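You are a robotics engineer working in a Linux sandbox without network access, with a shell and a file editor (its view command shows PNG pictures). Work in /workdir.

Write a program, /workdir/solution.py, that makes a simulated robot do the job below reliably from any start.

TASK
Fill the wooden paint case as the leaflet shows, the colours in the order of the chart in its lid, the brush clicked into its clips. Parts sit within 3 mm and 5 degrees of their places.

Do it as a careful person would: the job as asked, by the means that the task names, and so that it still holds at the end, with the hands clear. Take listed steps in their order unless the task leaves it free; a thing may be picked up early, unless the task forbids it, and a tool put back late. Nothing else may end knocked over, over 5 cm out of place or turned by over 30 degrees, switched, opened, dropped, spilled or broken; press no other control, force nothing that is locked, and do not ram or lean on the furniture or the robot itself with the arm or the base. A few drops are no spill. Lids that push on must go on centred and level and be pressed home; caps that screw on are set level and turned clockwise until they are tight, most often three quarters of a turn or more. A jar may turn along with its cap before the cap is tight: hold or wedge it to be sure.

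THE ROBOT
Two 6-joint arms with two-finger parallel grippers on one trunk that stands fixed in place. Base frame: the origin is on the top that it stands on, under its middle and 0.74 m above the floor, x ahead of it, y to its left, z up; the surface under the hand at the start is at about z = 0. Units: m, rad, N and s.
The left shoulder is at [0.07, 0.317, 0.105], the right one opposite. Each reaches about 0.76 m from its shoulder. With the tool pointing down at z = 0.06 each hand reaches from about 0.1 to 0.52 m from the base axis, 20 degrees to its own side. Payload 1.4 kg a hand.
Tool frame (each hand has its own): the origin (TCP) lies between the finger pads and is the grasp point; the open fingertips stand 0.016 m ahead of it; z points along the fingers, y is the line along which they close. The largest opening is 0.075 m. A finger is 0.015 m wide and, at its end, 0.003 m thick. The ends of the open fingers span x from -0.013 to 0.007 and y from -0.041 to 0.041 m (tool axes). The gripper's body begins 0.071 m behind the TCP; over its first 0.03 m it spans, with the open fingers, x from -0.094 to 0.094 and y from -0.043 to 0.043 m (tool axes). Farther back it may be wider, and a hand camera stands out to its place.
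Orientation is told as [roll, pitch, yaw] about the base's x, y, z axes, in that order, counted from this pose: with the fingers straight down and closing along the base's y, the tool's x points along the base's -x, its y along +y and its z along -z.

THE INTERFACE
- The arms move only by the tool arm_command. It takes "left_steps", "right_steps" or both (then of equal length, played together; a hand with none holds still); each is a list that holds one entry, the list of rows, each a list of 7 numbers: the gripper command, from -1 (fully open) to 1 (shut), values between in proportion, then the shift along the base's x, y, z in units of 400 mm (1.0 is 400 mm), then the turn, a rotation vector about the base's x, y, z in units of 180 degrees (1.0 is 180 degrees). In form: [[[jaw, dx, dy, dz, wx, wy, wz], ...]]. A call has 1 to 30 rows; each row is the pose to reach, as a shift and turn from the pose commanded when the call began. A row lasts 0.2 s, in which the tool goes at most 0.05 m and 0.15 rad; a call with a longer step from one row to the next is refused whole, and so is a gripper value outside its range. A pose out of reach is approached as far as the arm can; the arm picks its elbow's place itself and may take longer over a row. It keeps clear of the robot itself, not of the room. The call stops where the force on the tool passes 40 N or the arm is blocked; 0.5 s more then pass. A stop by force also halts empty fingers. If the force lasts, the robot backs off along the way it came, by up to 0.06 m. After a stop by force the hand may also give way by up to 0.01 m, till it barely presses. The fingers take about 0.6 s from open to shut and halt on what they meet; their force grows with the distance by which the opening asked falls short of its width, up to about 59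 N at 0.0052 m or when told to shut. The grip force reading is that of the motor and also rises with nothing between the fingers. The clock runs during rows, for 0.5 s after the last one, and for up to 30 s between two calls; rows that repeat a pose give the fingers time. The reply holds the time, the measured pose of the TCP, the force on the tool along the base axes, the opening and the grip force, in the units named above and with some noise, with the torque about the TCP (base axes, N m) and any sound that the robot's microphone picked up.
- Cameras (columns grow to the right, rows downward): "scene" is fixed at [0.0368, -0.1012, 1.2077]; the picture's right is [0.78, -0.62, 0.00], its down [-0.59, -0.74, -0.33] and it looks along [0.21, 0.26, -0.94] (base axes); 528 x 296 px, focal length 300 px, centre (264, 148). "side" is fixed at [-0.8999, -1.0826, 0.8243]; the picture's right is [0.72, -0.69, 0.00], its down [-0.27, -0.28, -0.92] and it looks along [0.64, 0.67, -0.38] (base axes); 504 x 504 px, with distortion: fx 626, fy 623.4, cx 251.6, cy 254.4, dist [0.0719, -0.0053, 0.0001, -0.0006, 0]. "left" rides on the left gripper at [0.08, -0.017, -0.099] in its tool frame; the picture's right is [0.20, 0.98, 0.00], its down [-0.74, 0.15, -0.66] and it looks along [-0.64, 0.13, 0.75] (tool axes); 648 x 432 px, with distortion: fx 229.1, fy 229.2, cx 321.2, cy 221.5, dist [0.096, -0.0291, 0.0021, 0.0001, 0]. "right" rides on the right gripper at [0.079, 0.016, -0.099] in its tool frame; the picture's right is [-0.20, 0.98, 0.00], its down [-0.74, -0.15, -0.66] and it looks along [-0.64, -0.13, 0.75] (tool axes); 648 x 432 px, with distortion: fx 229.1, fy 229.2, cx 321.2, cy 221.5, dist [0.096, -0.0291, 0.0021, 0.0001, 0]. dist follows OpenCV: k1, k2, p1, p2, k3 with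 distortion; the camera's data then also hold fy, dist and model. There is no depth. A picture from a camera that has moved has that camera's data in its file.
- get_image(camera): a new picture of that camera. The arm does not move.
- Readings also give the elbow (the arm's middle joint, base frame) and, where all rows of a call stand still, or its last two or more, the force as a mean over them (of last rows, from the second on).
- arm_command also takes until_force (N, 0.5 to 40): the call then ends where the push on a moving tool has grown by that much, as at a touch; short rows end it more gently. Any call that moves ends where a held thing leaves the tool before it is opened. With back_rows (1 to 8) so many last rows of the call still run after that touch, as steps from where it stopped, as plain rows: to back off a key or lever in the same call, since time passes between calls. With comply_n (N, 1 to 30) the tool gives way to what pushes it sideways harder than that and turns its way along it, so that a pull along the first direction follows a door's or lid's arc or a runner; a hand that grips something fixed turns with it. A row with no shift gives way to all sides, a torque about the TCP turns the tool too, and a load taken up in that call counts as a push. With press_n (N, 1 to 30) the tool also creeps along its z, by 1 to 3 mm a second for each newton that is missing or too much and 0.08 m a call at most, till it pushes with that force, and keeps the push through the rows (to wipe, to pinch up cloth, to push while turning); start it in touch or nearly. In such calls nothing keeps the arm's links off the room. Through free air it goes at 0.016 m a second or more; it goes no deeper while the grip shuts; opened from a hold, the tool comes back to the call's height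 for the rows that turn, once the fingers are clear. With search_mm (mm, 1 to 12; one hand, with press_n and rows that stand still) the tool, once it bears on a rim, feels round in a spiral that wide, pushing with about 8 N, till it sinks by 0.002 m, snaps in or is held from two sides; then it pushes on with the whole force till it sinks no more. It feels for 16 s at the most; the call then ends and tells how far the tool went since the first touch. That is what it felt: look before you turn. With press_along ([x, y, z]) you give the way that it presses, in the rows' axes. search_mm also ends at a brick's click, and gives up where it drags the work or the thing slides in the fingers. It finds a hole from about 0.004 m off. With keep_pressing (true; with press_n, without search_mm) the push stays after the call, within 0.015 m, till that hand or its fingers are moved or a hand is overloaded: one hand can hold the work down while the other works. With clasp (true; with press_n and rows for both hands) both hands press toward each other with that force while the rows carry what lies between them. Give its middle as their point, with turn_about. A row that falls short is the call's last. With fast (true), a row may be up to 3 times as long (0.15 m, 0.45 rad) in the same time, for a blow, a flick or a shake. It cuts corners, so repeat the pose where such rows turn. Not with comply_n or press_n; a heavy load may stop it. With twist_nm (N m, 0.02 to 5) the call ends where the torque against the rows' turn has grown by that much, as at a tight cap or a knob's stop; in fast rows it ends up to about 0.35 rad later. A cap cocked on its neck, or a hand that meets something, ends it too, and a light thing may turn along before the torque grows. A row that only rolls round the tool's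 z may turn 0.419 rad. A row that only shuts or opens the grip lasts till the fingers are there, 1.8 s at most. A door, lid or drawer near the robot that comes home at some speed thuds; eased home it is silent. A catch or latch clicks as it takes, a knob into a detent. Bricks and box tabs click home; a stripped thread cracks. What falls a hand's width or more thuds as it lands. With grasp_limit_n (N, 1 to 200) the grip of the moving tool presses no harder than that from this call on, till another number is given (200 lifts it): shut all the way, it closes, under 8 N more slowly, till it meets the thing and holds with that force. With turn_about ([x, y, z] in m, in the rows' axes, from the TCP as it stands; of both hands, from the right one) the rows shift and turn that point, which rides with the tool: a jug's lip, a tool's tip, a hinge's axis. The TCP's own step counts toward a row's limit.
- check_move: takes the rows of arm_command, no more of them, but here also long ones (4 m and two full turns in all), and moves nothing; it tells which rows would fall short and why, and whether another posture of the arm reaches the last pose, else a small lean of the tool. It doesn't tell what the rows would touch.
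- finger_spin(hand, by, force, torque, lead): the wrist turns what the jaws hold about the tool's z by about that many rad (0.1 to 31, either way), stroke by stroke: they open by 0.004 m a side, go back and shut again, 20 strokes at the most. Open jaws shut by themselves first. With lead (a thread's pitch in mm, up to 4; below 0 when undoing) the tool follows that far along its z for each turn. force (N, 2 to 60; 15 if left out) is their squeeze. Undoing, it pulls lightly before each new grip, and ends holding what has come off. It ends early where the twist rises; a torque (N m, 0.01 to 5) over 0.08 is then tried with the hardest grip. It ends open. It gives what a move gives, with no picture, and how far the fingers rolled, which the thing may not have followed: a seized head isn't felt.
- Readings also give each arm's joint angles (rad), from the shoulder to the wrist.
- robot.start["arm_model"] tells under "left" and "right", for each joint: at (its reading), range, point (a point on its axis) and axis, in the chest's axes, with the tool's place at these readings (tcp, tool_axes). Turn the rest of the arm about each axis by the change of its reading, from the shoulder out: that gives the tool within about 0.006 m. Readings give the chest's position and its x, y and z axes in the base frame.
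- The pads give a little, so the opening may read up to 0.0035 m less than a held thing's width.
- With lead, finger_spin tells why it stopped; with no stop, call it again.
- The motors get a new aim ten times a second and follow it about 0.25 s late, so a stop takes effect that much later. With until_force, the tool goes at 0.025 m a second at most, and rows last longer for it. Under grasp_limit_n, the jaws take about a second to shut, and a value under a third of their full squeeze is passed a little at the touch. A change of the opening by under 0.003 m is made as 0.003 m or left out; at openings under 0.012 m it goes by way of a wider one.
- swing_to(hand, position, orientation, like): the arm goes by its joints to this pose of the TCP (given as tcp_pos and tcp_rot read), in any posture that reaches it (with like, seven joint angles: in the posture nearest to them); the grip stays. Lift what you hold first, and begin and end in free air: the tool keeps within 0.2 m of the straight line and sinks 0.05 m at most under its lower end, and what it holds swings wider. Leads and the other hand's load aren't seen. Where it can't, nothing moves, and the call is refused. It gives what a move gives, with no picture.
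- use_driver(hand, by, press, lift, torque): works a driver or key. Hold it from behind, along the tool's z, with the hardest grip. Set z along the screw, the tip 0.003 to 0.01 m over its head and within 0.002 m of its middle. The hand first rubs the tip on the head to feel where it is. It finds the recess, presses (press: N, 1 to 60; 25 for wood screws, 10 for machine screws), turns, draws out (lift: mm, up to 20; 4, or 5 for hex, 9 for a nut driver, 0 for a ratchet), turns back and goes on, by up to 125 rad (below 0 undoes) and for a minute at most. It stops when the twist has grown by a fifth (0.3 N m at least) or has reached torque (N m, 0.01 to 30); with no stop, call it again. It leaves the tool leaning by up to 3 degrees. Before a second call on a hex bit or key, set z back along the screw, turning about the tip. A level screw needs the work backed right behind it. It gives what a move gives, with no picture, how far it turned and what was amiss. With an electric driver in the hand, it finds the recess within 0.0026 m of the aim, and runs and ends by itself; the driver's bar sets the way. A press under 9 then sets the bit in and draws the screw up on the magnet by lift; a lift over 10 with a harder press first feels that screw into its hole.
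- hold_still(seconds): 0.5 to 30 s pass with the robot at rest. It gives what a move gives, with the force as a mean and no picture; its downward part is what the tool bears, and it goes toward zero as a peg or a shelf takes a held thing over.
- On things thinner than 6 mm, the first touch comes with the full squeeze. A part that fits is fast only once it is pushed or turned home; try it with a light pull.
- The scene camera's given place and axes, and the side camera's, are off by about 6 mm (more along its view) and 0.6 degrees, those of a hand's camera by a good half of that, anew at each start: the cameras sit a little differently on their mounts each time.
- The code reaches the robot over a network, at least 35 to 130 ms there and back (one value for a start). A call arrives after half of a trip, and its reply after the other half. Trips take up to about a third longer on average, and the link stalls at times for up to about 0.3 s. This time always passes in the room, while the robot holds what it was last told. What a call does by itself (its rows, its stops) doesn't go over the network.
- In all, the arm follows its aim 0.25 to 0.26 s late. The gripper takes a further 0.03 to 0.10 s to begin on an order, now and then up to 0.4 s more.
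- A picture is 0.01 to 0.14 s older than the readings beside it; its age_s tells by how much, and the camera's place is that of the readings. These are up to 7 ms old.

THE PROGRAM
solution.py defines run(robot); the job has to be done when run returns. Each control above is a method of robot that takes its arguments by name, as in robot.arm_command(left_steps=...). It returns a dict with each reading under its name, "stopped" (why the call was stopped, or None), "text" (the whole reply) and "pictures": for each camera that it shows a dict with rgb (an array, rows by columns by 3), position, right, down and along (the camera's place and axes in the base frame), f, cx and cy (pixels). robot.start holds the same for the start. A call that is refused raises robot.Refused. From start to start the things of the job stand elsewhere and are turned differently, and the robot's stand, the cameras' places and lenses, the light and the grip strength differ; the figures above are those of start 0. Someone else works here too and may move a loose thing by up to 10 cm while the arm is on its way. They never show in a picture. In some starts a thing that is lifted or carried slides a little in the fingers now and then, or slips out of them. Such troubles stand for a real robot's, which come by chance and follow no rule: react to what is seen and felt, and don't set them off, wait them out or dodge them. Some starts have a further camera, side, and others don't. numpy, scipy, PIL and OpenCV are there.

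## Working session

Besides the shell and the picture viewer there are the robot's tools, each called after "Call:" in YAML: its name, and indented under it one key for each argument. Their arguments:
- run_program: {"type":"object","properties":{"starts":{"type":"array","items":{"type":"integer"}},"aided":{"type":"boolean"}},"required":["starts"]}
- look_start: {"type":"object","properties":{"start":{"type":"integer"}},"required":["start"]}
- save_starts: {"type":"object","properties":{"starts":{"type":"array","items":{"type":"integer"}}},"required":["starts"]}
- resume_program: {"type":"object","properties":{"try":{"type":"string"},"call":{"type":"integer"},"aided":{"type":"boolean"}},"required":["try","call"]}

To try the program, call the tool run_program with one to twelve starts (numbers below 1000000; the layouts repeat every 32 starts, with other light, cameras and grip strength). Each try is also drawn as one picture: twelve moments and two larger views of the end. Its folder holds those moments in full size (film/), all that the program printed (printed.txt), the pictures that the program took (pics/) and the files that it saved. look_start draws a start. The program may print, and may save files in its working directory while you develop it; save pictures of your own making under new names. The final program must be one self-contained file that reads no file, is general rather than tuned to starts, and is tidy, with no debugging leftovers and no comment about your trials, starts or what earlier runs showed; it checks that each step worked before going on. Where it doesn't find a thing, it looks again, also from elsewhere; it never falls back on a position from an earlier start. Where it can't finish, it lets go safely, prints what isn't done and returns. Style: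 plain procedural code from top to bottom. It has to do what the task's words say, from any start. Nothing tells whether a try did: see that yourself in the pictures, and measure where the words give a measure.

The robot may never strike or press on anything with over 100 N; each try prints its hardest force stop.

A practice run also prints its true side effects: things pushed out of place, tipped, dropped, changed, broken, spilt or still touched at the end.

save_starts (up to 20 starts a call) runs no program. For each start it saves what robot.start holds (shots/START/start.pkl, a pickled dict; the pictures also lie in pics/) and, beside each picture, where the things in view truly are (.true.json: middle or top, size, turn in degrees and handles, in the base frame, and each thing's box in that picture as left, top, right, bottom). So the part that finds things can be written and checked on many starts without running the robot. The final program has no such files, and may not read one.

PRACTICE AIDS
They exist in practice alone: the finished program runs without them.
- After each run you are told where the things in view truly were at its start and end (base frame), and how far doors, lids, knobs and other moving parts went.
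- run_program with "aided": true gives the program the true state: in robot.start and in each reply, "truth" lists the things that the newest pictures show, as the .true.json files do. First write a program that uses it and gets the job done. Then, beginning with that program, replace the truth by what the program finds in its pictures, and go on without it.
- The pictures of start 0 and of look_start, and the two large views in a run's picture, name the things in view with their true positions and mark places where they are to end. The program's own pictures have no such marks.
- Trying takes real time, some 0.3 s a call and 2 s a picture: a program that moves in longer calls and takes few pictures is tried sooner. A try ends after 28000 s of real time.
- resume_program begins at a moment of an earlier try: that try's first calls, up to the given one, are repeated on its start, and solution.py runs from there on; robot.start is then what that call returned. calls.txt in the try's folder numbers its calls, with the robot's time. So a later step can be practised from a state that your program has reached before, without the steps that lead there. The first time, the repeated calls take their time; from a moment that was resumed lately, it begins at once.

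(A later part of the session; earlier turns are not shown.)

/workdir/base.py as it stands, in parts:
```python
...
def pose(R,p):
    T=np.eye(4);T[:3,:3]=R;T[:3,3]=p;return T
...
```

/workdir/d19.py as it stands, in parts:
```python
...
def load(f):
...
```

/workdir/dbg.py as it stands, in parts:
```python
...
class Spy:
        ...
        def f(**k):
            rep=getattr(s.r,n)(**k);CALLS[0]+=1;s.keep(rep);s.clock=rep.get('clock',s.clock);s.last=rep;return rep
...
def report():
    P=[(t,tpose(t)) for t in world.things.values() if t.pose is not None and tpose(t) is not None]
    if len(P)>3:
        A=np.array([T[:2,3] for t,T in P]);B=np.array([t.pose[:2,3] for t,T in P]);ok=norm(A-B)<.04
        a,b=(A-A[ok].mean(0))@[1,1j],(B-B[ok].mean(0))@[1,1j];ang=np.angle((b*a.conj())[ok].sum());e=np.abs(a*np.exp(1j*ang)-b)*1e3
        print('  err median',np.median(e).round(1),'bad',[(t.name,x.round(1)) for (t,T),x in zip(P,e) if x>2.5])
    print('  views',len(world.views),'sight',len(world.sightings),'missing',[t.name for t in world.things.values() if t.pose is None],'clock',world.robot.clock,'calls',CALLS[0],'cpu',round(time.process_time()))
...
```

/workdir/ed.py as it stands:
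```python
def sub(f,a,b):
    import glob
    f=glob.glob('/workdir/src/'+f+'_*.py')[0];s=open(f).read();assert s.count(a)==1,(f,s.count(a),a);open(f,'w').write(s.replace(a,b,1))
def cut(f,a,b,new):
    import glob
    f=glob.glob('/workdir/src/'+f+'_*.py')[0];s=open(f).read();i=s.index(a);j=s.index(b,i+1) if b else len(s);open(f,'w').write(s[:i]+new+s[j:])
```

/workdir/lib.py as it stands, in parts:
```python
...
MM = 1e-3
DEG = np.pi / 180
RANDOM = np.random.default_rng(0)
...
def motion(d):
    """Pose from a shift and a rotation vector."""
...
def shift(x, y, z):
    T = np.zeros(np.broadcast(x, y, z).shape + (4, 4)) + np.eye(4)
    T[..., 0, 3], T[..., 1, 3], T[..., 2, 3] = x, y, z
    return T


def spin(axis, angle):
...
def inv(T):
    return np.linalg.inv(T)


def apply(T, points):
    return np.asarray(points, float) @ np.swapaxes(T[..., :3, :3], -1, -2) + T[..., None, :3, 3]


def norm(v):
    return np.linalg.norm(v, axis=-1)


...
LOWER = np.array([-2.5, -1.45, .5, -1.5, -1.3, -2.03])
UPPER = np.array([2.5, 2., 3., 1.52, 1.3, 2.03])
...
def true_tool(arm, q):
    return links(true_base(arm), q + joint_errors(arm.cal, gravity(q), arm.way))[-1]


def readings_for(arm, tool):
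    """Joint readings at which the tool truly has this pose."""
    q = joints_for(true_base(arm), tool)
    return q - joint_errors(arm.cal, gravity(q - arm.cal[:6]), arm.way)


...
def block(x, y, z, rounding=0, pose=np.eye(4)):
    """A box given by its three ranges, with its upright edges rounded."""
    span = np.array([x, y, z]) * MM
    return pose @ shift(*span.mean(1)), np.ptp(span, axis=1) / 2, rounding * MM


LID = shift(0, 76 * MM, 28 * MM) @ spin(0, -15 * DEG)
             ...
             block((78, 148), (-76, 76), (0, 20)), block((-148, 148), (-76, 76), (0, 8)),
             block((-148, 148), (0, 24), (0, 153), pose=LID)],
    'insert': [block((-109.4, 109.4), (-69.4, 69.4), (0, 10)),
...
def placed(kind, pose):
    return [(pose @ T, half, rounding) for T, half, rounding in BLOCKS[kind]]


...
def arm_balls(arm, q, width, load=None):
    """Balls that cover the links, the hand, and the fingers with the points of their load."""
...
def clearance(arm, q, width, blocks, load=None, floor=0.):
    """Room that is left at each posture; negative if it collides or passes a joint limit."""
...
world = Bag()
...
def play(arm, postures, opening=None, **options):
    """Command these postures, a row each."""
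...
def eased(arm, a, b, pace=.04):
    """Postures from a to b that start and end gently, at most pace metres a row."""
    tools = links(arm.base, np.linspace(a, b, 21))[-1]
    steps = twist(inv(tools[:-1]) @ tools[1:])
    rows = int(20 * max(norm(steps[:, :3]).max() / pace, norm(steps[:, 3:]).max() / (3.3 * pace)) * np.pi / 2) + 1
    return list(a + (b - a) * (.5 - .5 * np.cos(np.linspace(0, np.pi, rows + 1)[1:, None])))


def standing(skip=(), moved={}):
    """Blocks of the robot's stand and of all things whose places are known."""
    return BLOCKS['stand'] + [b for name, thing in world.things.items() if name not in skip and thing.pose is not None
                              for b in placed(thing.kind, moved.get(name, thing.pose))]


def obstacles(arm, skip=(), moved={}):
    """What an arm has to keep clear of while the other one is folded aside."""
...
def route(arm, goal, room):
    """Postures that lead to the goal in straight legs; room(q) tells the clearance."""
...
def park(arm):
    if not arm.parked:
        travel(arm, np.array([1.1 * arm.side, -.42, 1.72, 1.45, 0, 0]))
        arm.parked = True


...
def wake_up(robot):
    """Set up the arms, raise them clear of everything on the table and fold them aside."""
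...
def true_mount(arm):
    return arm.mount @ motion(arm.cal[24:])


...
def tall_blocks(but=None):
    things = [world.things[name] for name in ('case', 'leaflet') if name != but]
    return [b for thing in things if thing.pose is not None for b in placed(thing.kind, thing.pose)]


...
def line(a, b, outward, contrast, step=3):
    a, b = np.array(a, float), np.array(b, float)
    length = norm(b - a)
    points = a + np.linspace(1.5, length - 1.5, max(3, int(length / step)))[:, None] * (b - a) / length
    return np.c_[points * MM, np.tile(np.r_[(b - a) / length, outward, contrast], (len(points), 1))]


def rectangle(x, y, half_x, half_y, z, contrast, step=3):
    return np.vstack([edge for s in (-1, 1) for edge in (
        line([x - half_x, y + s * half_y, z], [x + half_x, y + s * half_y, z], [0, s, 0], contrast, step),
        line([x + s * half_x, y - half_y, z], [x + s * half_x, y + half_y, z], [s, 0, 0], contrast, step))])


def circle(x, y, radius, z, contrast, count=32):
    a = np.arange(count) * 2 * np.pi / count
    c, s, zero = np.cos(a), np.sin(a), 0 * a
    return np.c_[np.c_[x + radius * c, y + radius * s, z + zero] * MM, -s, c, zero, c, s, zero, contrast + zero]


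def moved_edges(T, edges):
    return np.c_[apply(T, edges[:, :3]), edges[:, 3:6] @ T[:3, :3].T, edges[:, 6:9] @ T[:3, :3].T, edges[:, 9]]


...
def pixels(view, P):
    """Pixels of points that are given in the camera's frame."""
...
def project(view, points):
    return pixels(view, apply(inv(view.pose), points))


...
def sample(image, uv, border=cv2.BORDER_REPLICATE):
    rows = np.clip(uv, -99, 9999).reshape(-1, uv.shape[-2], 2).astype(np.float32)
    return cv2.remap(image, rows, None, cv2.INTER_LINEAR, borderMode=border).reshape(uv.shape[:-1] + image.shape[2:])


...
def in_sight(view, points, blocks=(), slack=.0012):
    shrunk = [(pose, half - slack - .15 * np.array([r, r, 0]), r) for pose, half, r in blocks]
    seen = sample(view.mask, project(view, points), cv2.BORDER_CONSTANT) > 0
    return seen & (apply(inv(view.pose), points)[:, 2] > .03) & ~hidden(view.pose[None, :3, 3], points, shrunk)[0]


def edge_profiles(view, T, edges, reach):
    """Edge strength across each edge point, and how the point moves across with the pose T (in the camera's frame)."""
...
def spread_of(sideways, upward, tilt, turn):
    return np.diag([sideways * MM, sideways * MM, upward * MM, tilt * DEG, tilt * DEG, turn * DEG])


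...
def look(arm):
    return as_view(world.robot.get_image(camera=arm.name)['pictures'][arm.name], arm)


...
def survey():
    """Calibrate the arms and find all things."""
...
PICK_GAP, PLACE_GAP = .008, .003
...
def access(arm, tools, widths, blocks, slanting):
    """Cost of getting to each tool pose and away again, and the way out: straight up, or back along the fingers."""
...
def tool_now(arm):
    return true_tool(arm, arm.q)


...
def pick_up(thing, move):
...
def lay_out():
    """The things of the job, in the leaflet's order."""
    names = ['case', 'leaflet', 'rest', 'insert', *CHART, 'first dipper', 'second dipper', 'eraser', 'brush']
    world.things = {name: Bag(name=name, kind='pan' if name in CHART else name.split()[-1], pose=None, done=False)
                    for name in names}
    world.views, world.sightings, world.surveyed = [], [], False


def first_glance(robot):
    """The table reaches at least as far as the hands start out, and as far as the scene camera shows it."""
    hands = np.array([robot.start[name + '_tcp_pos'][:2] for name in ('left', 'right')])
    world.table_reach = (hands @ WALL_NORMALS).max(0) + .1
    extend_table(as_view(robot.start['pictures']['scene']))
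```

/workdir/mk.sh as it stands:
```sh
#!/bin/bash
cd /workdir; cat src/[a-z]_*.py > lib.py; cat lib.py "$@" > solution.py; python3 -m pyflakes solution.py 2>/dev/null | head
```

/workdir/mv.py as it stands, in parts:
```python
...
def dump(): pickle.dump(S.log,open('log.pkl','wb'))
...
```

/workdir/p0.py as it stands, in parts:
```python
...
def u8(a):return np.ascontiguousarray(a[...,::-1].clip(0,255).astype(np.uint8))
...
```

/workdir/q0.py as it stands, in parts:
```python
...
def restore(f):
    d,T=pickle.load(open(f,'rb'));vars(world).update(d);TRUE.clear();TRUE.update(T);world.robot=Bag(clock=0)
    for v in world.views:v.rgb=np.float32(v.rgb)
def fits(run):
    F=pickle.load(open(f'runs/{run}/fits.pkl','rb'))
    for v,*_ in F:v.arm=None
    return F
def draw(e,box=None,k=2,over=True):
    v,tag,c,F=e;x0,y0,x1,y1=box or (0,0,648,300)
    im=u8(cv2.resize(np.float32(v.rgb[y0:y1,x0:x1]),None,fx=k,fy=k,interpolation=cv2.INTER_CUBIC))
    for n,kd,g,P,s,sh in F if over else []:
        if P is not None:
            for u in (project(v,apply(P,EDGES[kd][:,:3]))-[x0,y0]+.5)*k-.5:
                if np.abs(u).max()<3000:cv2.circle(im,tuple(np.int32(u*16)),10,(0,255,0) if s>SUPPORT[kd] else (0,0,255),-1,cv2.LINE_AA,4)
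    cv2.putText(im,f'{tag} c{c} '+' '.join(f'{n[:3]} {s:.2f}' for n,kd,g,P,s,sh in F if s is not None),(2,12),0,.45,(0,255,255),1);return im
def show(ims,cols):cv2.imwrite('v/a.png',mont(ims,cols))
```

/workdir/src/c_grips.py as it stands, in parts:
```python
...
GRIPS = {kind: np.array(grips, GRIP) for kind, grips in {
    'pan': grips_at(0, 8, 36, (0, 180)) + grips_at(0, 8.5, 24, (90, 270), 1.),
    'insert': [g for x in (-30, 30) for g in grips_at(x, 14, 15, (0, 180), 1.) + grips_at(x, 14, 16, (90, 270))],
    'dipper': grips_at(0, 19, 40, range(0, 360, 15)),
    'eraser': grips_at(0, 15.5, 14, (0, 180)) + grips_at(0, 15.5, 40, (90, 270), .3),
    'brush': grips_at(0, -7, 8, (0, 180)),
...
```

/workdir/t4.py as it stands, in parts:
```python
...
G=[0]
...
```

View /workdir/v/a.png

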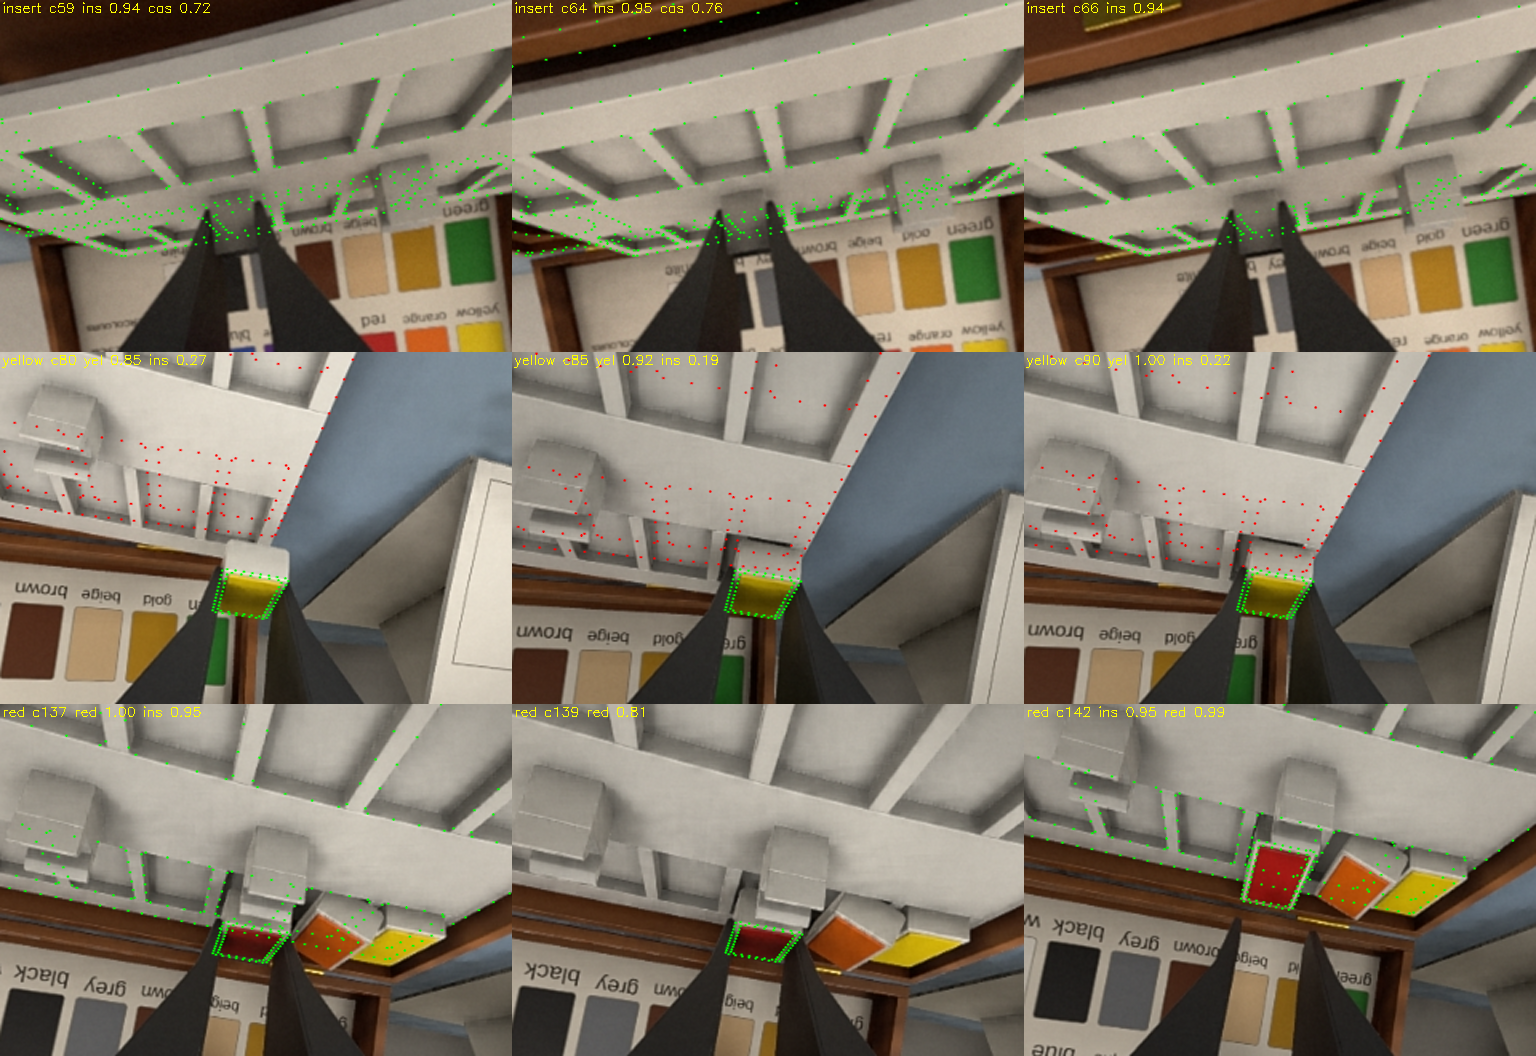

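```bash
cd /workdir && python3 - <<'E'
from q0 import *
F=fits('010_start19');R=[e for e in F if e[1]=='red'];Y=[e for e in F if e[1]=='yellow'];O=[e for e in F if e[1]=='orange']
show([draw(Y[2],(285,160,375,240),5,0),draw(O[2],(285,160,375,240),5,0),draw(R[2],(285,160,375,240),5,0),draw(Y[3],(285,160,375,240),5,0),draw(R[1],(285,140,375,220),5,0),draw(Y[1],(285,140,375,220),5,0)],3)
E
```

```text
(no output)
```

View /workdir/v/a.png

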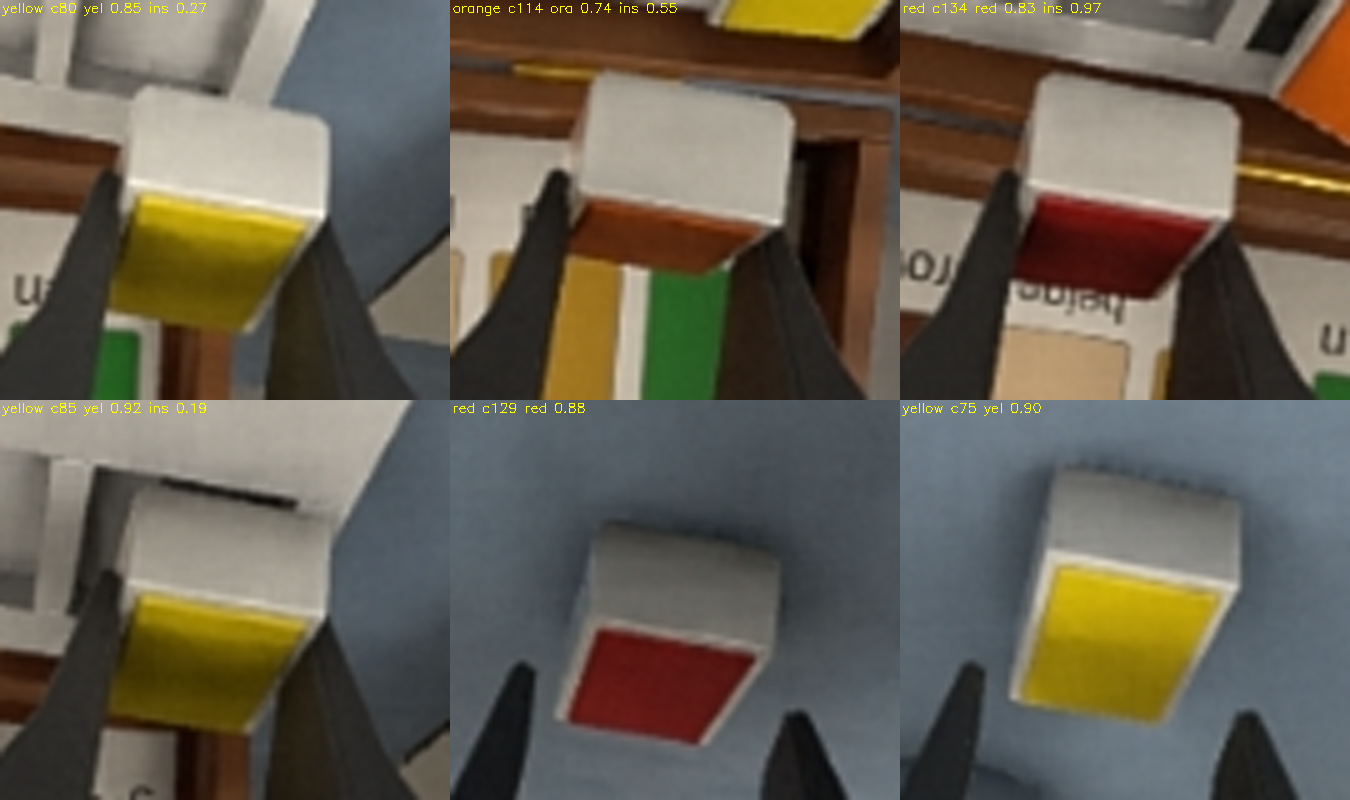

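```bash
cd /workdir && python3 - <<'E'
from q0 import *
F=fits('010_start19');I=[e for e in F if e[1]=='insert']
for e in I:e[3][:]=[f for f in e[3] if f[0]=='case'];e[0].rgb=255*(e[0].rgb/255)**.7
show([draw(e,(0,0,648,260),2.2) for e in (I[2],I[3],I[5])],1)
E
```

```text
(no output)
```

View /workdir/v/a.png

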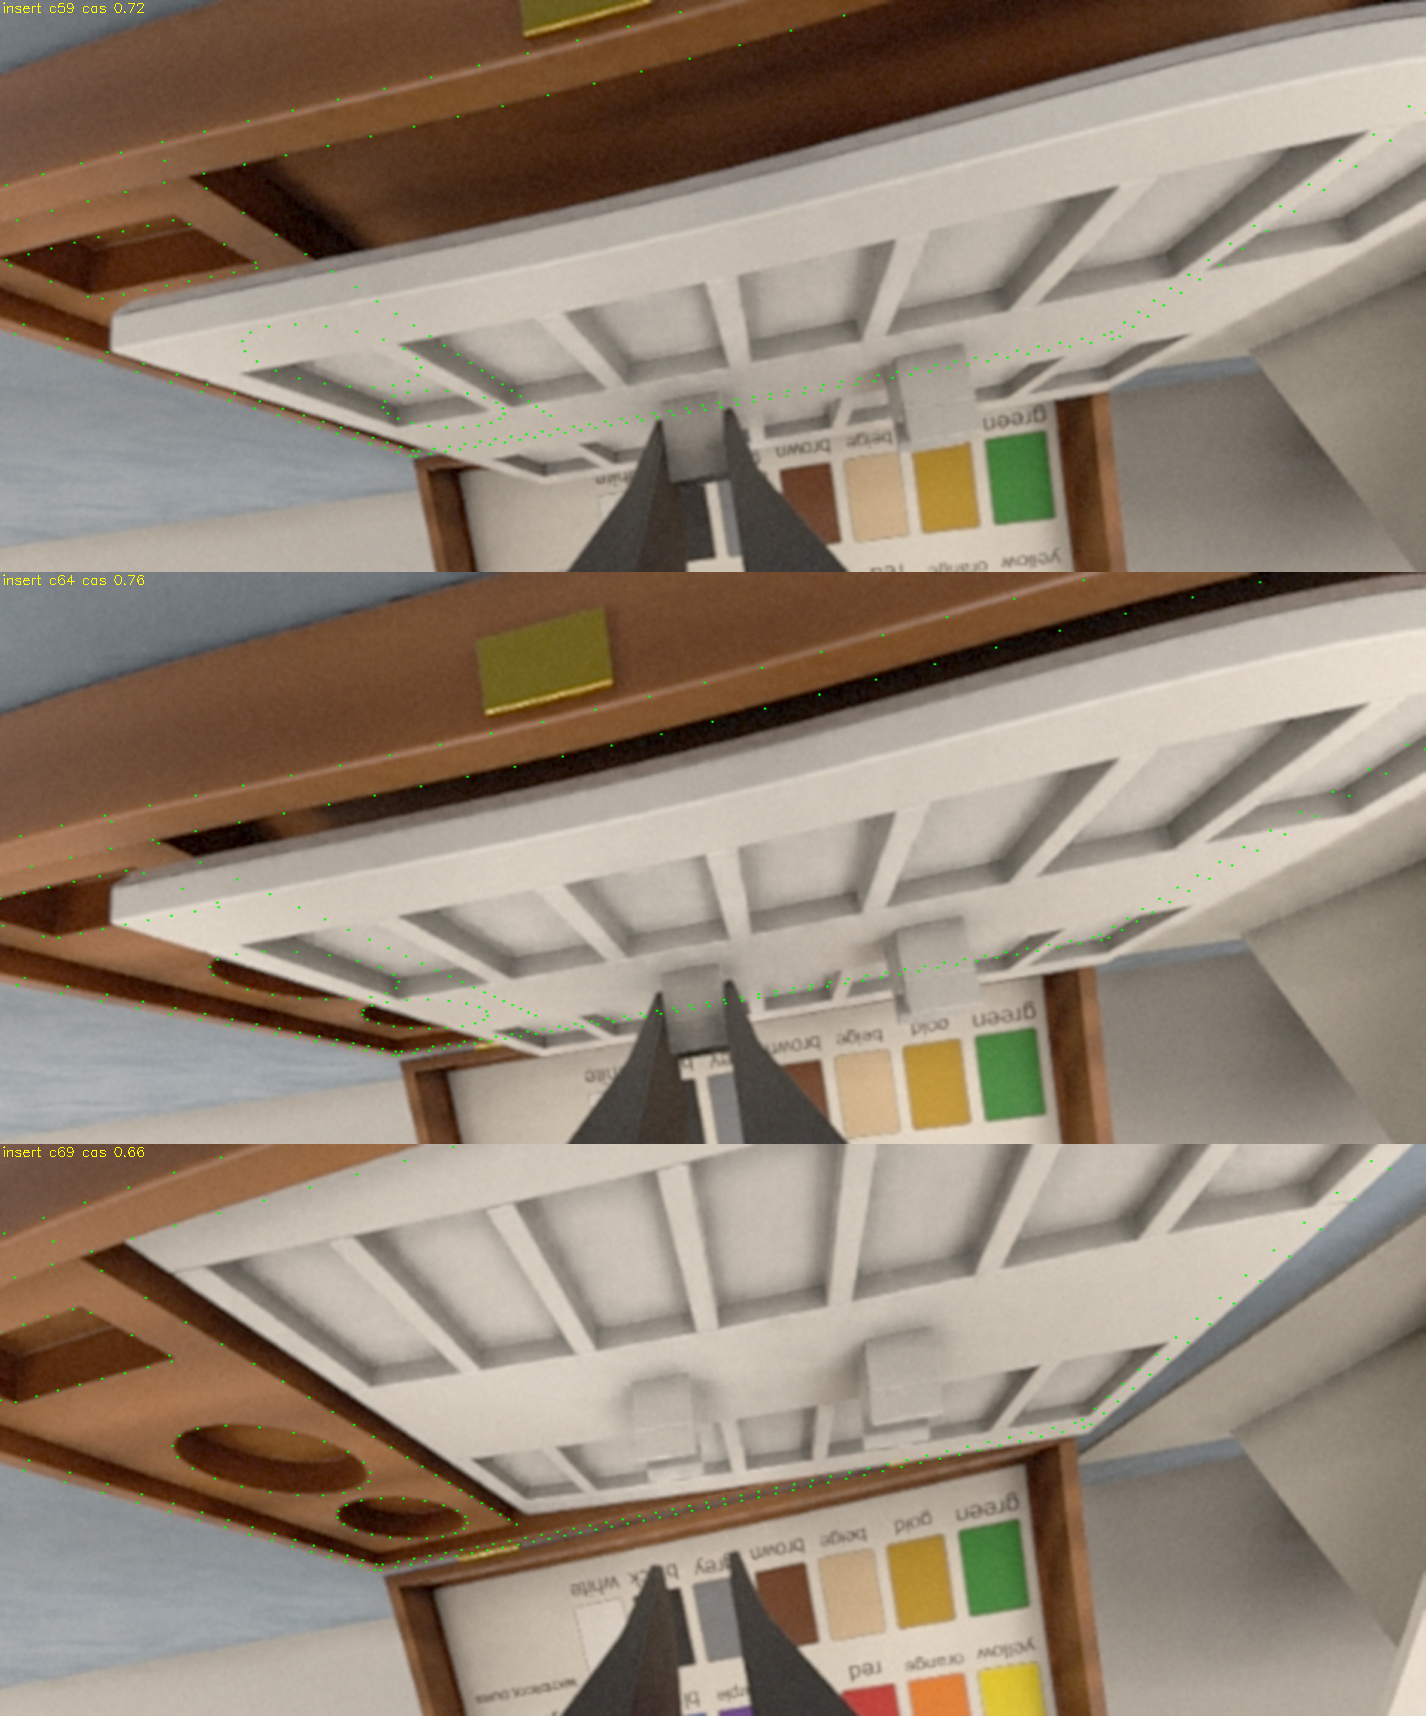

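```bash
cd /workdir && python3 - <<'E'
from q0 import *
ims=[]
for s in (19,9,0):
    restore(f'runs/009_start{s}/survey.pkl');C=world.things['case'].pose
    x,z=np.meshgrid(np.arange(-155,155,.5),np.arange(160,-10,-.5));best=[]
    P=apply(C@LID,np.stack([x,0*x+12,z],-1).reshape(-1,3)*MM)
    V=sorted(world.views,key=lambda v:-in_sight(v,P[::97]).mean()*(apply(inv(C@LID),[v.pose[:3,3]])[0,1]<-.08))[:5]
    # depth of the chart: the plane on which the views agree best
    for d in np.arange(6,24,1.):
        P=apply(C@LID,np.stack([x,0*x+d,z],-1)[40:300:2,40:580:2]*MM);I=[];M=[]
        for v in V:
            g=sample(v.rgb,project(v,P)).mean(2);g=g-cv2.GaussianBlur(g,(0,0),8);I.append(g/g.std());M.append(sample(v.mask,project(v,P),cv2.BORDER_CONSTANT)>0)
        best.append((np.mean([(I[i]*I[j])[M[i]&M[j]].mean() for i in range(5) for j in range(i) if (M[i]&M[j]).sum()>999]).round(3),d))
    print(s,sorted(best)[-4:]);d=max(best)[1]
    P=apply(C@LID,np.stack([x,0*x+d,z],-1)*MM);I=np.array([np.where(sample(v.mask,project(v,P),cv2.BORDER_CONSTANT)[...,None]>0,sample(v.rgb,project(v,P)),np.nan) for v in V])
    im=u8(np.nan_to_num(np.nanmedian(I,0)));im[0::40,::4]=(0,0,255);im[::4,30::40]=(0,0,255);ims.append(im)
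show(ims,2)
E
```

```text
19 [(np.float32(0.894), np.float64(22.0)), (np.float32(0.909), np.float64(19.0)), (np.float32(0.946), np.float64(21.0)), (np.float32(0.951), np.float64(20.0))]
9 [(np.float32(0.86), np.float64(21.0)), (np.float32(0.965), np.float64(18.0)), (np.float32(0.995), np.float64(20.0)), (np.float32(1.041), np.float64(19.0))]
0 [(np.float32(0.803), np.float64(18.0)), (np.float32(0.894), np.float64(21.0)), (np.float32(0.926), np.float64(19.0)), (np.float32(0.965), np.float64(20.0))]<stdin>:16: RuntimeWarning: All-NaN slice encountered
```

View /workdir/v/a.png

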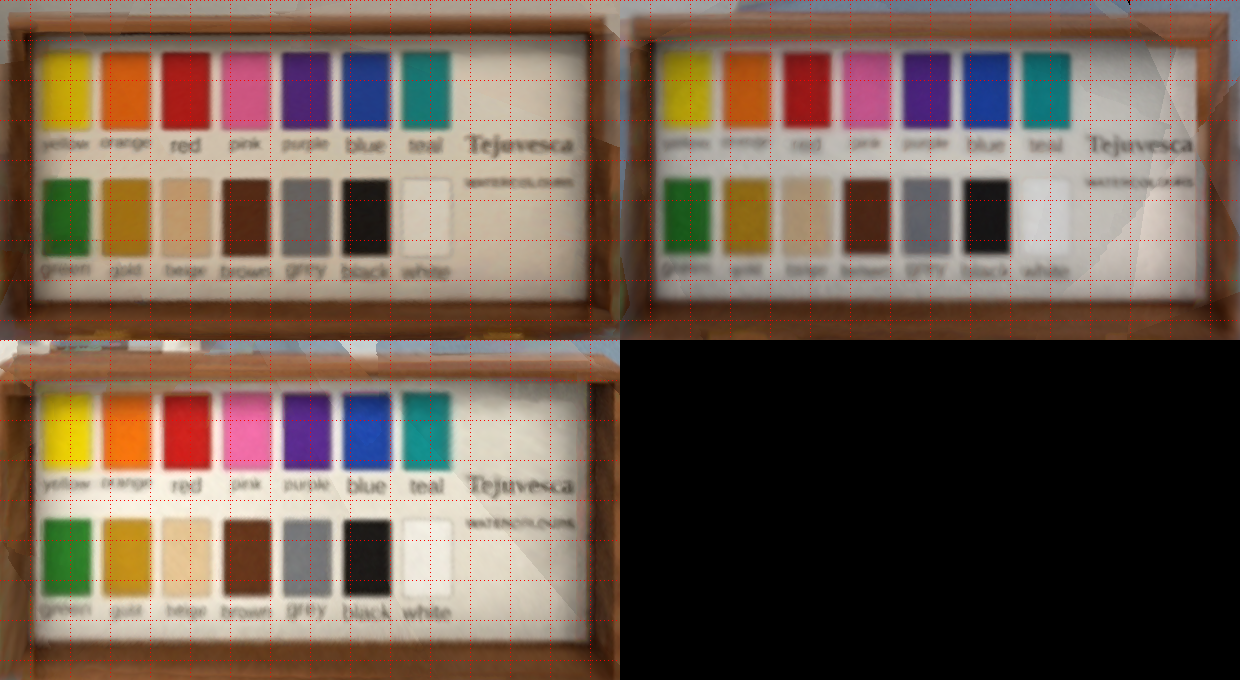

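```bash
cd /workdir && python3 - <<'E'
from ed import *
sub('b','''             block((-148, 148), (0, 24), (0, 153), pose=LID)],''','''             block((-148, 148), (20, 24), (0, 153), pose=LID),
             block((-148, 148), (0, 24), (0, 6), pose=LID), block((-148, 148), (0, 24), (146, 153), pose=LID),
             block((-148, -142), (0, 24), (0, 153), pose=LID), block((142, 148), (0, 24), (0, 153), pose=LID)],''')
E
./mk.sh; cat >> q0.py <<'E'
def misses(view,T,edges,reach=2.):
    offsets,strength,slope=edge_profiles(view,T,edges,reach+.5)
    peaks=(strength[:,1:-1]>=strength[:,:-2])&(strength[:,1:-1]>strength[:,2:])
    k=(peaks*np.minimum(strength[:,1:-1],40)*np.exp(-(offsets[1:-1]/reach)**2)).argmax(1)
    a,b,c=(strength[np.arange(len(k)),k+j] for j in range(3))
    miss=offsets[k+1]+.25*np.clip((a-c)/np.minimum(a-2*b+c,-1e-6),-1,1);found=peaks[np.arange(len(k)),k]&(b>4)
    return miss,found*np.minimum(b/15,1),slope,b
def tune(items,model,p,sd,rounds=8):
    # items: [view,T_cam,blocks,spread]; model(p,eye)->edges (same rows for all p)
    p=np.array(p,float)
    for r in range(rounds):
        H=np.diag(np.array(sd,float)**-2.);g=np.zeros(len(p));tot=[]
        for it in items:
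            v,T,bl,sp=it;eye=inv(T)[:3,3];E=model(p,eye);ok=in_sight(v,apply(v.pose@T,E[:,:3]),bl)
            if ok.sum()<16:continue
            E=E[ok];m,w,S,_=misses(v,T,E,3 if r<2 else 2);w=w/(1+(m/(1.2 if r<3 else .6))**2)**2
            Jp=np.array([((model(p+1e-3*e,eye)[ok,:3]-E[:,:3])*S[:,:3]).sum(1)/1e-3 for e in np.eye(len(p))]).T
            A=np.c_[S,E[:,9]];W=inv(sp);P0=np.zeros((7,7));P0[:6,:6]=W.T@W*.16;P0[6,6]=2
            AA=A.T@(A*w[:,None])+P0;AJ=A.T@(Jp*w[:,None]);Am=A.T@(w*m)
            H+=Jp.T@(Jp*w[:,None])-AJ.T@np.linalg.solve(AA,AJ);g+=Jp.T@(w*m)-AJ.T@np.linalg.solve(AA,Am);it.append((AA,AJ,Am));tot.append(np.median(np.abs(m[w>.05])))
        d=np.linalg.solve(H,g);p+=d
        for it in items:
            if len(it)>4:AA,AJ,Am=it.pop();it[1]=it[1]@motion(np.linalg.solve(AA,Am-AJ@d)[:6])
    print('p',np.round(p,2).tolist(),'sd',np.round(.3*np.sqrt(np.diag(inv(H))),2).tolist(),'miss',np.round(np.mean(tot),3),len(tot));return p
E
python3 - <<'E'
from q0 import *
def rect(x,y,hx,hy,z,c,n):  # fixed number of points
    E=rectangle(0,0,n[0],n[1],0,c,n[2]);E[:,0]=E[:,0]*hx/n[0]+x*MM;E[:,1]=E[:,1]*hy/n[1]+y*MM;E[:,2]=z*MM;return E
def model(p,eye):
    d,z1,z0,hx,hz,x0,ang,ox,oy,ix,iy,zr,zb,hr,bx,sx,sy=p
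    L=LID@shift(0,d*MM,.08)@spin(0,ang*DEG)@shift(0,0,-.08)@spin(0,np.pi/2)
    ch=moved_edges(L,np.vstack([rect(x0+30*(k%7),z1 if k<7 else z0,hx,hz,0,-1,(12,19,9)) for k in range(13)]))
    return np.vstack([ch,rect(0,0,ox,oy,26,0,(148,76,7)),rect(0,0,ix,iy,zr,-1,(142,70,7)),line([bx,-70,zb],[bx,70,zb],[-1,0,0],1,6),rect(110,-50,sx,sy,zb,-1,(20.6,7.6,5)),circle(110,46,hr,zb,-1,20),circle(110,-2,hr,zb,-1,20)])
for s in (19,9,0):
    restore(f'runs/009_start{s}/survey.pkl');C=world.things['case'].pose
    items=[[v,inv(v.pose)@C,standing(),spread_of(2,2,.5,.5)] for v in world.views if norm((v.pose-C)[:3,3])<.42]
    tune(items,model,[19.6,114.7,51.2,12,19.2,-122,0,148,76,142,70,26,20,20.6,78,20.6,7.6],[3]*17)
E
```

```text
p [19.6, 114.7, 51.2, 12.0, 19.2, -122.0, 0.0, 148.0, 76.0, 142.0, 70.0, 26.0, 20.0, 20.6, 78.0, 20.6, 7.6] sd [0.9, 0.9, 0.9, 0.9, 0.9, 0.9, 0.9, 0.9, 0.9, 0.9, 0.9, 0.9, 0.9, 0.9, 0.9, 0.9, 0.9] miss nan 0
p [20.02, 114.96, 51.49, 12.5, 19.8, -121.92, 0.35, 148.14, 76.16, 142.61, 70.3, 26.16, 19.66, 20.7, 78.16, 20.69, 7.79] sd [0.14, 0.15, 0.13, 0.05, 0.05, 0.06, 0.1, 0.07, 0.05, 0.08, 0.07, 0.09, 0.12, 0.07, 0.07, 0.11, 0.08] miss 0.217 10
p [20.28, 114.49, 50.93, 12.36, 19.58, -122.01, 0.34, 148.08, 75.97, 142.35, 70.06, 26.13, 19.24, 20.61, 78.05, 20.67, 7.67] sd [0.13, 0.16, 0.16, 0.05, 0.06, 0.07, 0.09, 0.07, 0.04, 0.07, 0.05, 0.11, 0.14, 0.06, 0.06, 0.12, 0.08] miss 0.124 11
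numpy/_core/fromnumeric.py:3860: RuntimeWarning: Mean of empty slice.
  return _methods._mean(a, axis=axis, dtype=dtype,
numpy/_core/_methods.py:144: RuntimeWarning: invalid value encountered in scalar divide
  ret = ret.dtype.type(ret / rcount)
```

```bash
cd /workdir && cat > q1.py <<'E'
from q0 import *
def box_edges(half,z0,z1,r,eye,n=8):
    out=[];c=np.array([0,0,(z0+z1)/2]);h=np.array([*half,(z1-z0)/2]);I=np.eye(3)
    for ax in range(3):
        i,j=(ax+1)%3,(ax+2)%3
        for si in(-1,1):
            for sj in(-1,1):
                n1,n2=I[i]*si,I[j]*sj;typ='v' if ax==2 else 't' if (n1+n2)[2]>0 else 'b';rr=r[typ]
                mid=c+n1*(h[i]-rr)+n2*(h[j]-rr);ray=eye/MM-mid;f1,f2=ray@n1>0,ray@n2>0
                nn=np.cross(I[ax],ray);nn/=norm(nn);nn*=np.sign(nn@(n1+n2))
                if f1 and f2:nn=(n1+n2)/2**.5;kind='c'
                elif f1 or f2:kind='s'
                else:continue
                pts=mid+rr*nn+np.linspace(-1,1,n if ax<2 else 5)[:,None]*I[ax]*(h[ax]-2.5)
                out.append((typ+kind,np.c_[pts*MM,np.tile(np.r_[I[ax],nn if kind=='s' else (n1+n2)*[1,1,0]],(len(pts),1))]))
    return out
def pan_model(p,eye):
    px,py,zb,rt,rv,rb,rc,zt=p;E=[]
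    for t,e in box_edges((px,py),zb,zt,dict(v=0,t=0,b=0),eye):
        if t in('ts','bs'):E.append(np.c_[e,-np.ones(len(e))])
    for t,e in box_edges((12,18),0,zb,dict(v=rv,t=rt,b=rb),eye):
        el=(eye[2]-.016)/abs((eye-e[0,:3])@(e[0,6:9]*[1,1,0])/(norm(e[0,6:8])+1e-9)+1e-9)
        if t=='ts' and el>1.0 or t=='vs' or t=='bs':E.append(np.c_[e,np.full(len(e),t=='ts')])
        if t=='tc':e[:,:3]+=rc*MM*e[:,6:9];E.append(np.c_[e,np.ones(len(e))])
    return np.vstack(E)
if __name__=='__main__':
    F=fits('010_start19');items=[]
    for v,tag,c,fs in F:
        v.rgb=np.float32(v.rgb)
        for n,kd,g,P,s,sh in fs:
            if kd=='pan' and P is not None and s>.7:items.append([v,inv(v.pose)@P,[],spread_of(3,3,1,3) if sh>.6 else spread_of(3,3,3,3)])
    p=tune(items,pan_model,[10,16,15,.5,.5,2,0,16],[1,1,1,1,1,1,1,.001],12)
    ims=[]
    for v,T,*_ in items[:2]+items[2:3]+items[7:10]+items[12:15]:
        c=np.int32(pixels(v,apply(T,[[0,0,.009]]))[0]);k=6;h=36;im=u8(cv2.resize(v.rgb[c[1]-h:c[1]+h,c[0]-h:c[0]+h],None,fx=k,fy=k,interpolation=cv2.INTER_CUBIC))
        for u in (pixels(v,apply(T,pan_model(p,inv(T)[:3,3])[:,:3]))-c+h+.5)*k-.5:cv2.circle(im,tuple(np.int32(u*16)),20,(255,0,0),-1,cv2.LINE_AA,4)
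        ims.append(im)
    show(ims[:8],4)
    for s in(19,0):
        restore(f'runs/009_start{s}/survey.pkl');items=[[v,inv(v.pose)@t.pose,[],spread_of(.5,.5,.3,2)] for v in world.views for t in world.things.values() if t.kind=='pan' and t.pose is not None and t.name!='white' and norm((v.pose-t.pose)[:3,3])<.33 and in_sight(v,t.pose[None,:3,3]+[0,0,.016],tall_blocks())[0]]
        tune(items,pan_model,p,[1,1,1,1,1,1,1,.001],6)
E
python3 q1.py
```

```text
p [10.56, 16.61, 16.77, 1.2, 1.18, 3.31, 0.63, 16.0] sd [0.05, 0.12, 0.12, 0.17, 0.19, 0.17, 0.06, 0.0] miss 0.184 20
p [10.19, 16.03, 16.75, 0.37, 2.62, 5.56, 0.24, 16.0] sd [0.09, 0.1, 0.25, 0.26, 0.22, 0.24, 0.11, 0.0] miss 0.189 2
p [10.11, 16.05, 16.06, -0.01, 1.9, 5.56, 0.13, 16.0] sd [0.05, 0.05, 0.15, 0.18, 0.11, 0.16, 0.06, 0.0] miss 0.248 13
```

View /workdir/v/a.png

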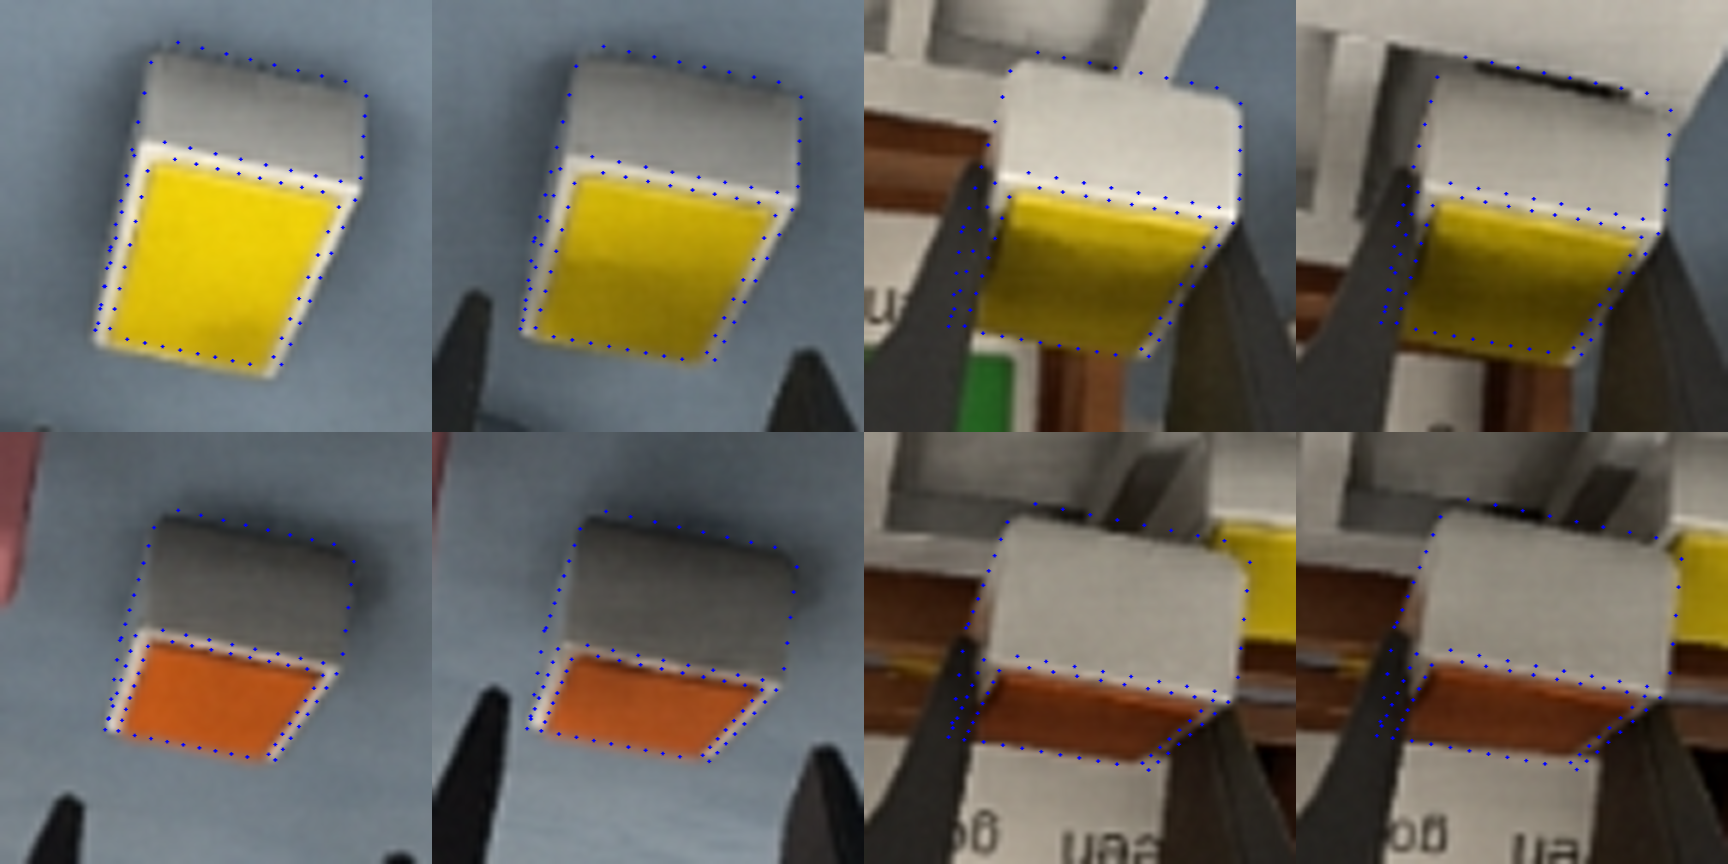

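```bash
cd /workdir
cat > t5.py <<'E'
def balls(arm,q,w):return np.concatenate(arm_balls(arm,q,w),-2)
def run(robot):
    robot=Spy(robot);lay_out();first_glance(robot);wake_up(robot);survey();report()
    for t in world.things.values():t.height=0
    L,R=world.arms;thing=world.things['blue'];G=GRIPS['pan'];G=G[(G['width']<.03)]
    c,ways=access(L,thing.pose@G['pose'],G['width']+PICK_GAP,obstacles(L,['blue']),True);k=(c+G['cost']).argmin()
    pick_up(thing,Bag(arm=L,grip=G[k],way=ways[k]));park(L);out=[]
    for eye in([0,.04,0.016],[0,-.04,.016],[0,.04,.0],[0,-.04,0.],[.03,.025,-.012],[-.03,-.025,-.012],[.005,.012,-.03],[.005,-.012,-.03]):
        eye=np.array(eye)*[1.3,1.3,1];N=60000
        ql=RANDOM.uniform([-1.6,-.3,.6,-1.4,-1.2,-1.9],[-.2,1,2.4,1.4,1.2,1.9],(N,6));P=true_tool(L,ql)@thing.in_hand
        ok=(P[:,2,3]>.15)&(P[:,2,3]<.45)&(P[:,0,3]>.15)&(P[:,0,3]<.38)&(np.abs(P[:,1,3])<.1);ql,P=np.repeat(ql[ok],20,0),np.repeat(P[ok],20,0)
        e=apply(P,[eye])[:,0];z=apply(P,[[0,0,.008]])[:,0]-e;z/=norm(z)[:,None];x=np.cross(z,RANDOM.normal(size=z.shape));x/=norm(x)[:,None]
        C=shift(*e.T);C[:,:3,0],C[:,:3,1],C[:,:3,2]=x,np.cross(z,x),z;C=C@spin(0,-15*DEG)
        qr=readings_for(R,C@inv(true_mount(R)));ok=((qr>LOWER+.05)&(qr<UPPER-.05)).all(1);ql,qr=ql[ok][:1500],qr[ok][:1500]
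        if not len(ql):continue
        ok=(clearance(L,ql,.024,standing(['blue']),floor=.05)>.02)&(clearance(R,qr,.075,standing(['blue']),floor=.05)>.02);ql,qr=ql[ok][:300],qr[ok][:300]
        if not len(ql):continue
        a,b=balls(L,ql,.024)[:,::2],balls(R,qr,.075)[:,::2];d=(norm(a[:,:,None,:3]-b[:,None,:,:3])-a[:,:,None,3]-b[:,None,:,3]).min((1,2));k=d.argmax()
        if d[k]<.012:continue
        bl=standing(['blue']);path=route(L,ql[k],lambda q:clearance(L,q,.024,obstacles(L,['blue']),floor=.05))
        B=[(shift(*p[:3]),np.full(3,p[3]*.8+.004),0) for p in balls(L,ql[k][None],.024)[0][list(range(13))+list(range(13,47,2))+list(range(47,250,14))]]+placed('pan',true_tool(L,ql[k])@thing.in_hand)
        p2=route(R,qr[k],lambda q:clearance(R,q,.075,bl+B,floor=.05))
        if path is None or p2 is None:continue
        q0,q1=L.aim,R.aim
        def go(arm,p):play(arm,[q for a,b in zip([arm.aim]+p,p) for q in eased(arm,a,b,.025)]+[p[-1]])
        go(L,path);go(R,p2);v=look(R);out.append((v.rgb.astype(np.uint8),v.focal,v.centre,v.lens,inv(v.pose)@tool_now(L)@thing.in_hand))
        go(R,p2[-2::-1]+[q1]);go(L,path[-2::-1]+[q0])
        pickle.dump(out,open('close.pkl','wb'))
    print(len(out))
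E
./mk.sh dbg.py t5.py
```

```text
(no output)
```

Call:
run_program:
  starts: [19]
  aided: true

```text
start 19: the program ran to its end; ended at 572 s after 141 calls; force stops 0; side effects: pc blue is still touched; picture: runs/011_start19/film.png
truly, at the start (base frame, m): wooden paint case middle [0.534, 0.04, 0.013], turned -87.0 degrees; white pan insert middle [0.52, -0.289, 0.016], turned -68.0 degrees; yellow paint pan middle [0.295, 0.265, 0.008], turned -92.0 degrees; orange paint pan middle [0.369, -0.241, 0.008], turned 0.0 degrees; red paint pan middle [0.27, -0.247, 0.008], turned -149.0 degrees; pink paint pan middle [0.285, 0.044, 0.008], turned -71.0 degrees; purple paint pan middle [0.313, -0.093, 0.008], turned -110.0 degrees; blue paint pan middle [0.399, 0.063, 0.008], turned 104.0 degrees; teal paint pan middle [0.131, 0.051, 0.008], turned 88.0 degrees; green paint pan middle [0.187, -0.052, 0.008], turned -33.0 degrees; gold paint pan middle [0.182, 0.513, 0.008], turned -27.0 degrees; beige paint pan middle [0.289, 0.415, 0.008], turned 5.0 degrees; brown paint pan middle [0.377, -0.069, 0.008], turned -140.0 degrees; grey paint pan middle [0.369, 0.46, 0.008], turned 162.0 degrees; black paint pan middle [0.331, 0.168, 0.008], turned -73.0 degrees; white paint pan middle [0.239, 0.15, 0.008], turned -178.0 degrees
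truly, at the end (base frame, m): wooden paint case middle [0.534, 0.04, 0.013], turned -87.0 degrees; white pan insert middle [0.52, -0.289, 0.016], turned -68.0 degrees; yellow paint pan middle [0.295, 0.265, 0.008], turned -92.0 degrees; orange paint pan middle [0.369, -0.241, 0.008], turned 0.0 degrees; red paint pan middle [0.27, -0.247, 0.008], turned -149.0 degrees; pink paint pan middle [0.285, 0.044, 0.008], turned -71.0 degrees; purple paint pan middle [0.313, -0.093, 0.008], turned -110.0 degrees; blue paint pan middle [0.151, 0.461, 0.21], turned 151.0 degrees; teal paint pan middle [0.131, 0.051, 0.008], turned 88.0 degrees; green paint pan middle [0.187, -0.052, 0.008], turned -33.0 degrees; gold paint pan middle [0.182, 0.513, 0.008], turned -27.0 degrees; beige paint pan middle [0.289, 0.415, 0.008], turned 5.0 degrees; brown paint pan middle [0.377, -0.069, 0.008], turned -140.0 degrees; grey paint pan middle [0.369, 0.46, 0.008], turned 162.0 degrees; black paint pan middle [0.331, 0.168, 0.008], turned -73.0 degrees; white paint pan middle [0.239, 0.15, 0.008], turned -178.0 degrees
  err median 0.4 bad []
  views 18 sight 114 missing [] clock 107.2 calls 44 cpu 16
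8
```

```bash
cd /workdir && python3 - <<'E'
from q0 import *
ims=[]
for rgb,f,c,lens,T in pickle.load(open('runs/011_start19/close.pkl','rb')):
    v=Bag(rgb=np.float32(rgb),focal=f,centre=c,lens=lens);eye=inv(T)[:3,3]/MM
    # virtual pinhole looking at the pan, pan's z upward
    z=apply(T,[[0,0,.008]])[0];d=norm(z);z/=d;x=np.cross(z,T[:3,2]);x/=norm(x);y=np.cross(z,x)
    a,b=np.meshgrid(np.arange(-27,27,1/7.),np.arange(-22,22,1/7.));im=u8(sample(v.rgb,pixels(v,z*d+(a[...,None]*x+b[...,None]*y)*MM)))
    cv2.putText(im,str(eye.round()),(2,12),0,.45,(0,255,255),1);ims.append(im)
show(ims,4)
E
```

```text
(no output)
```

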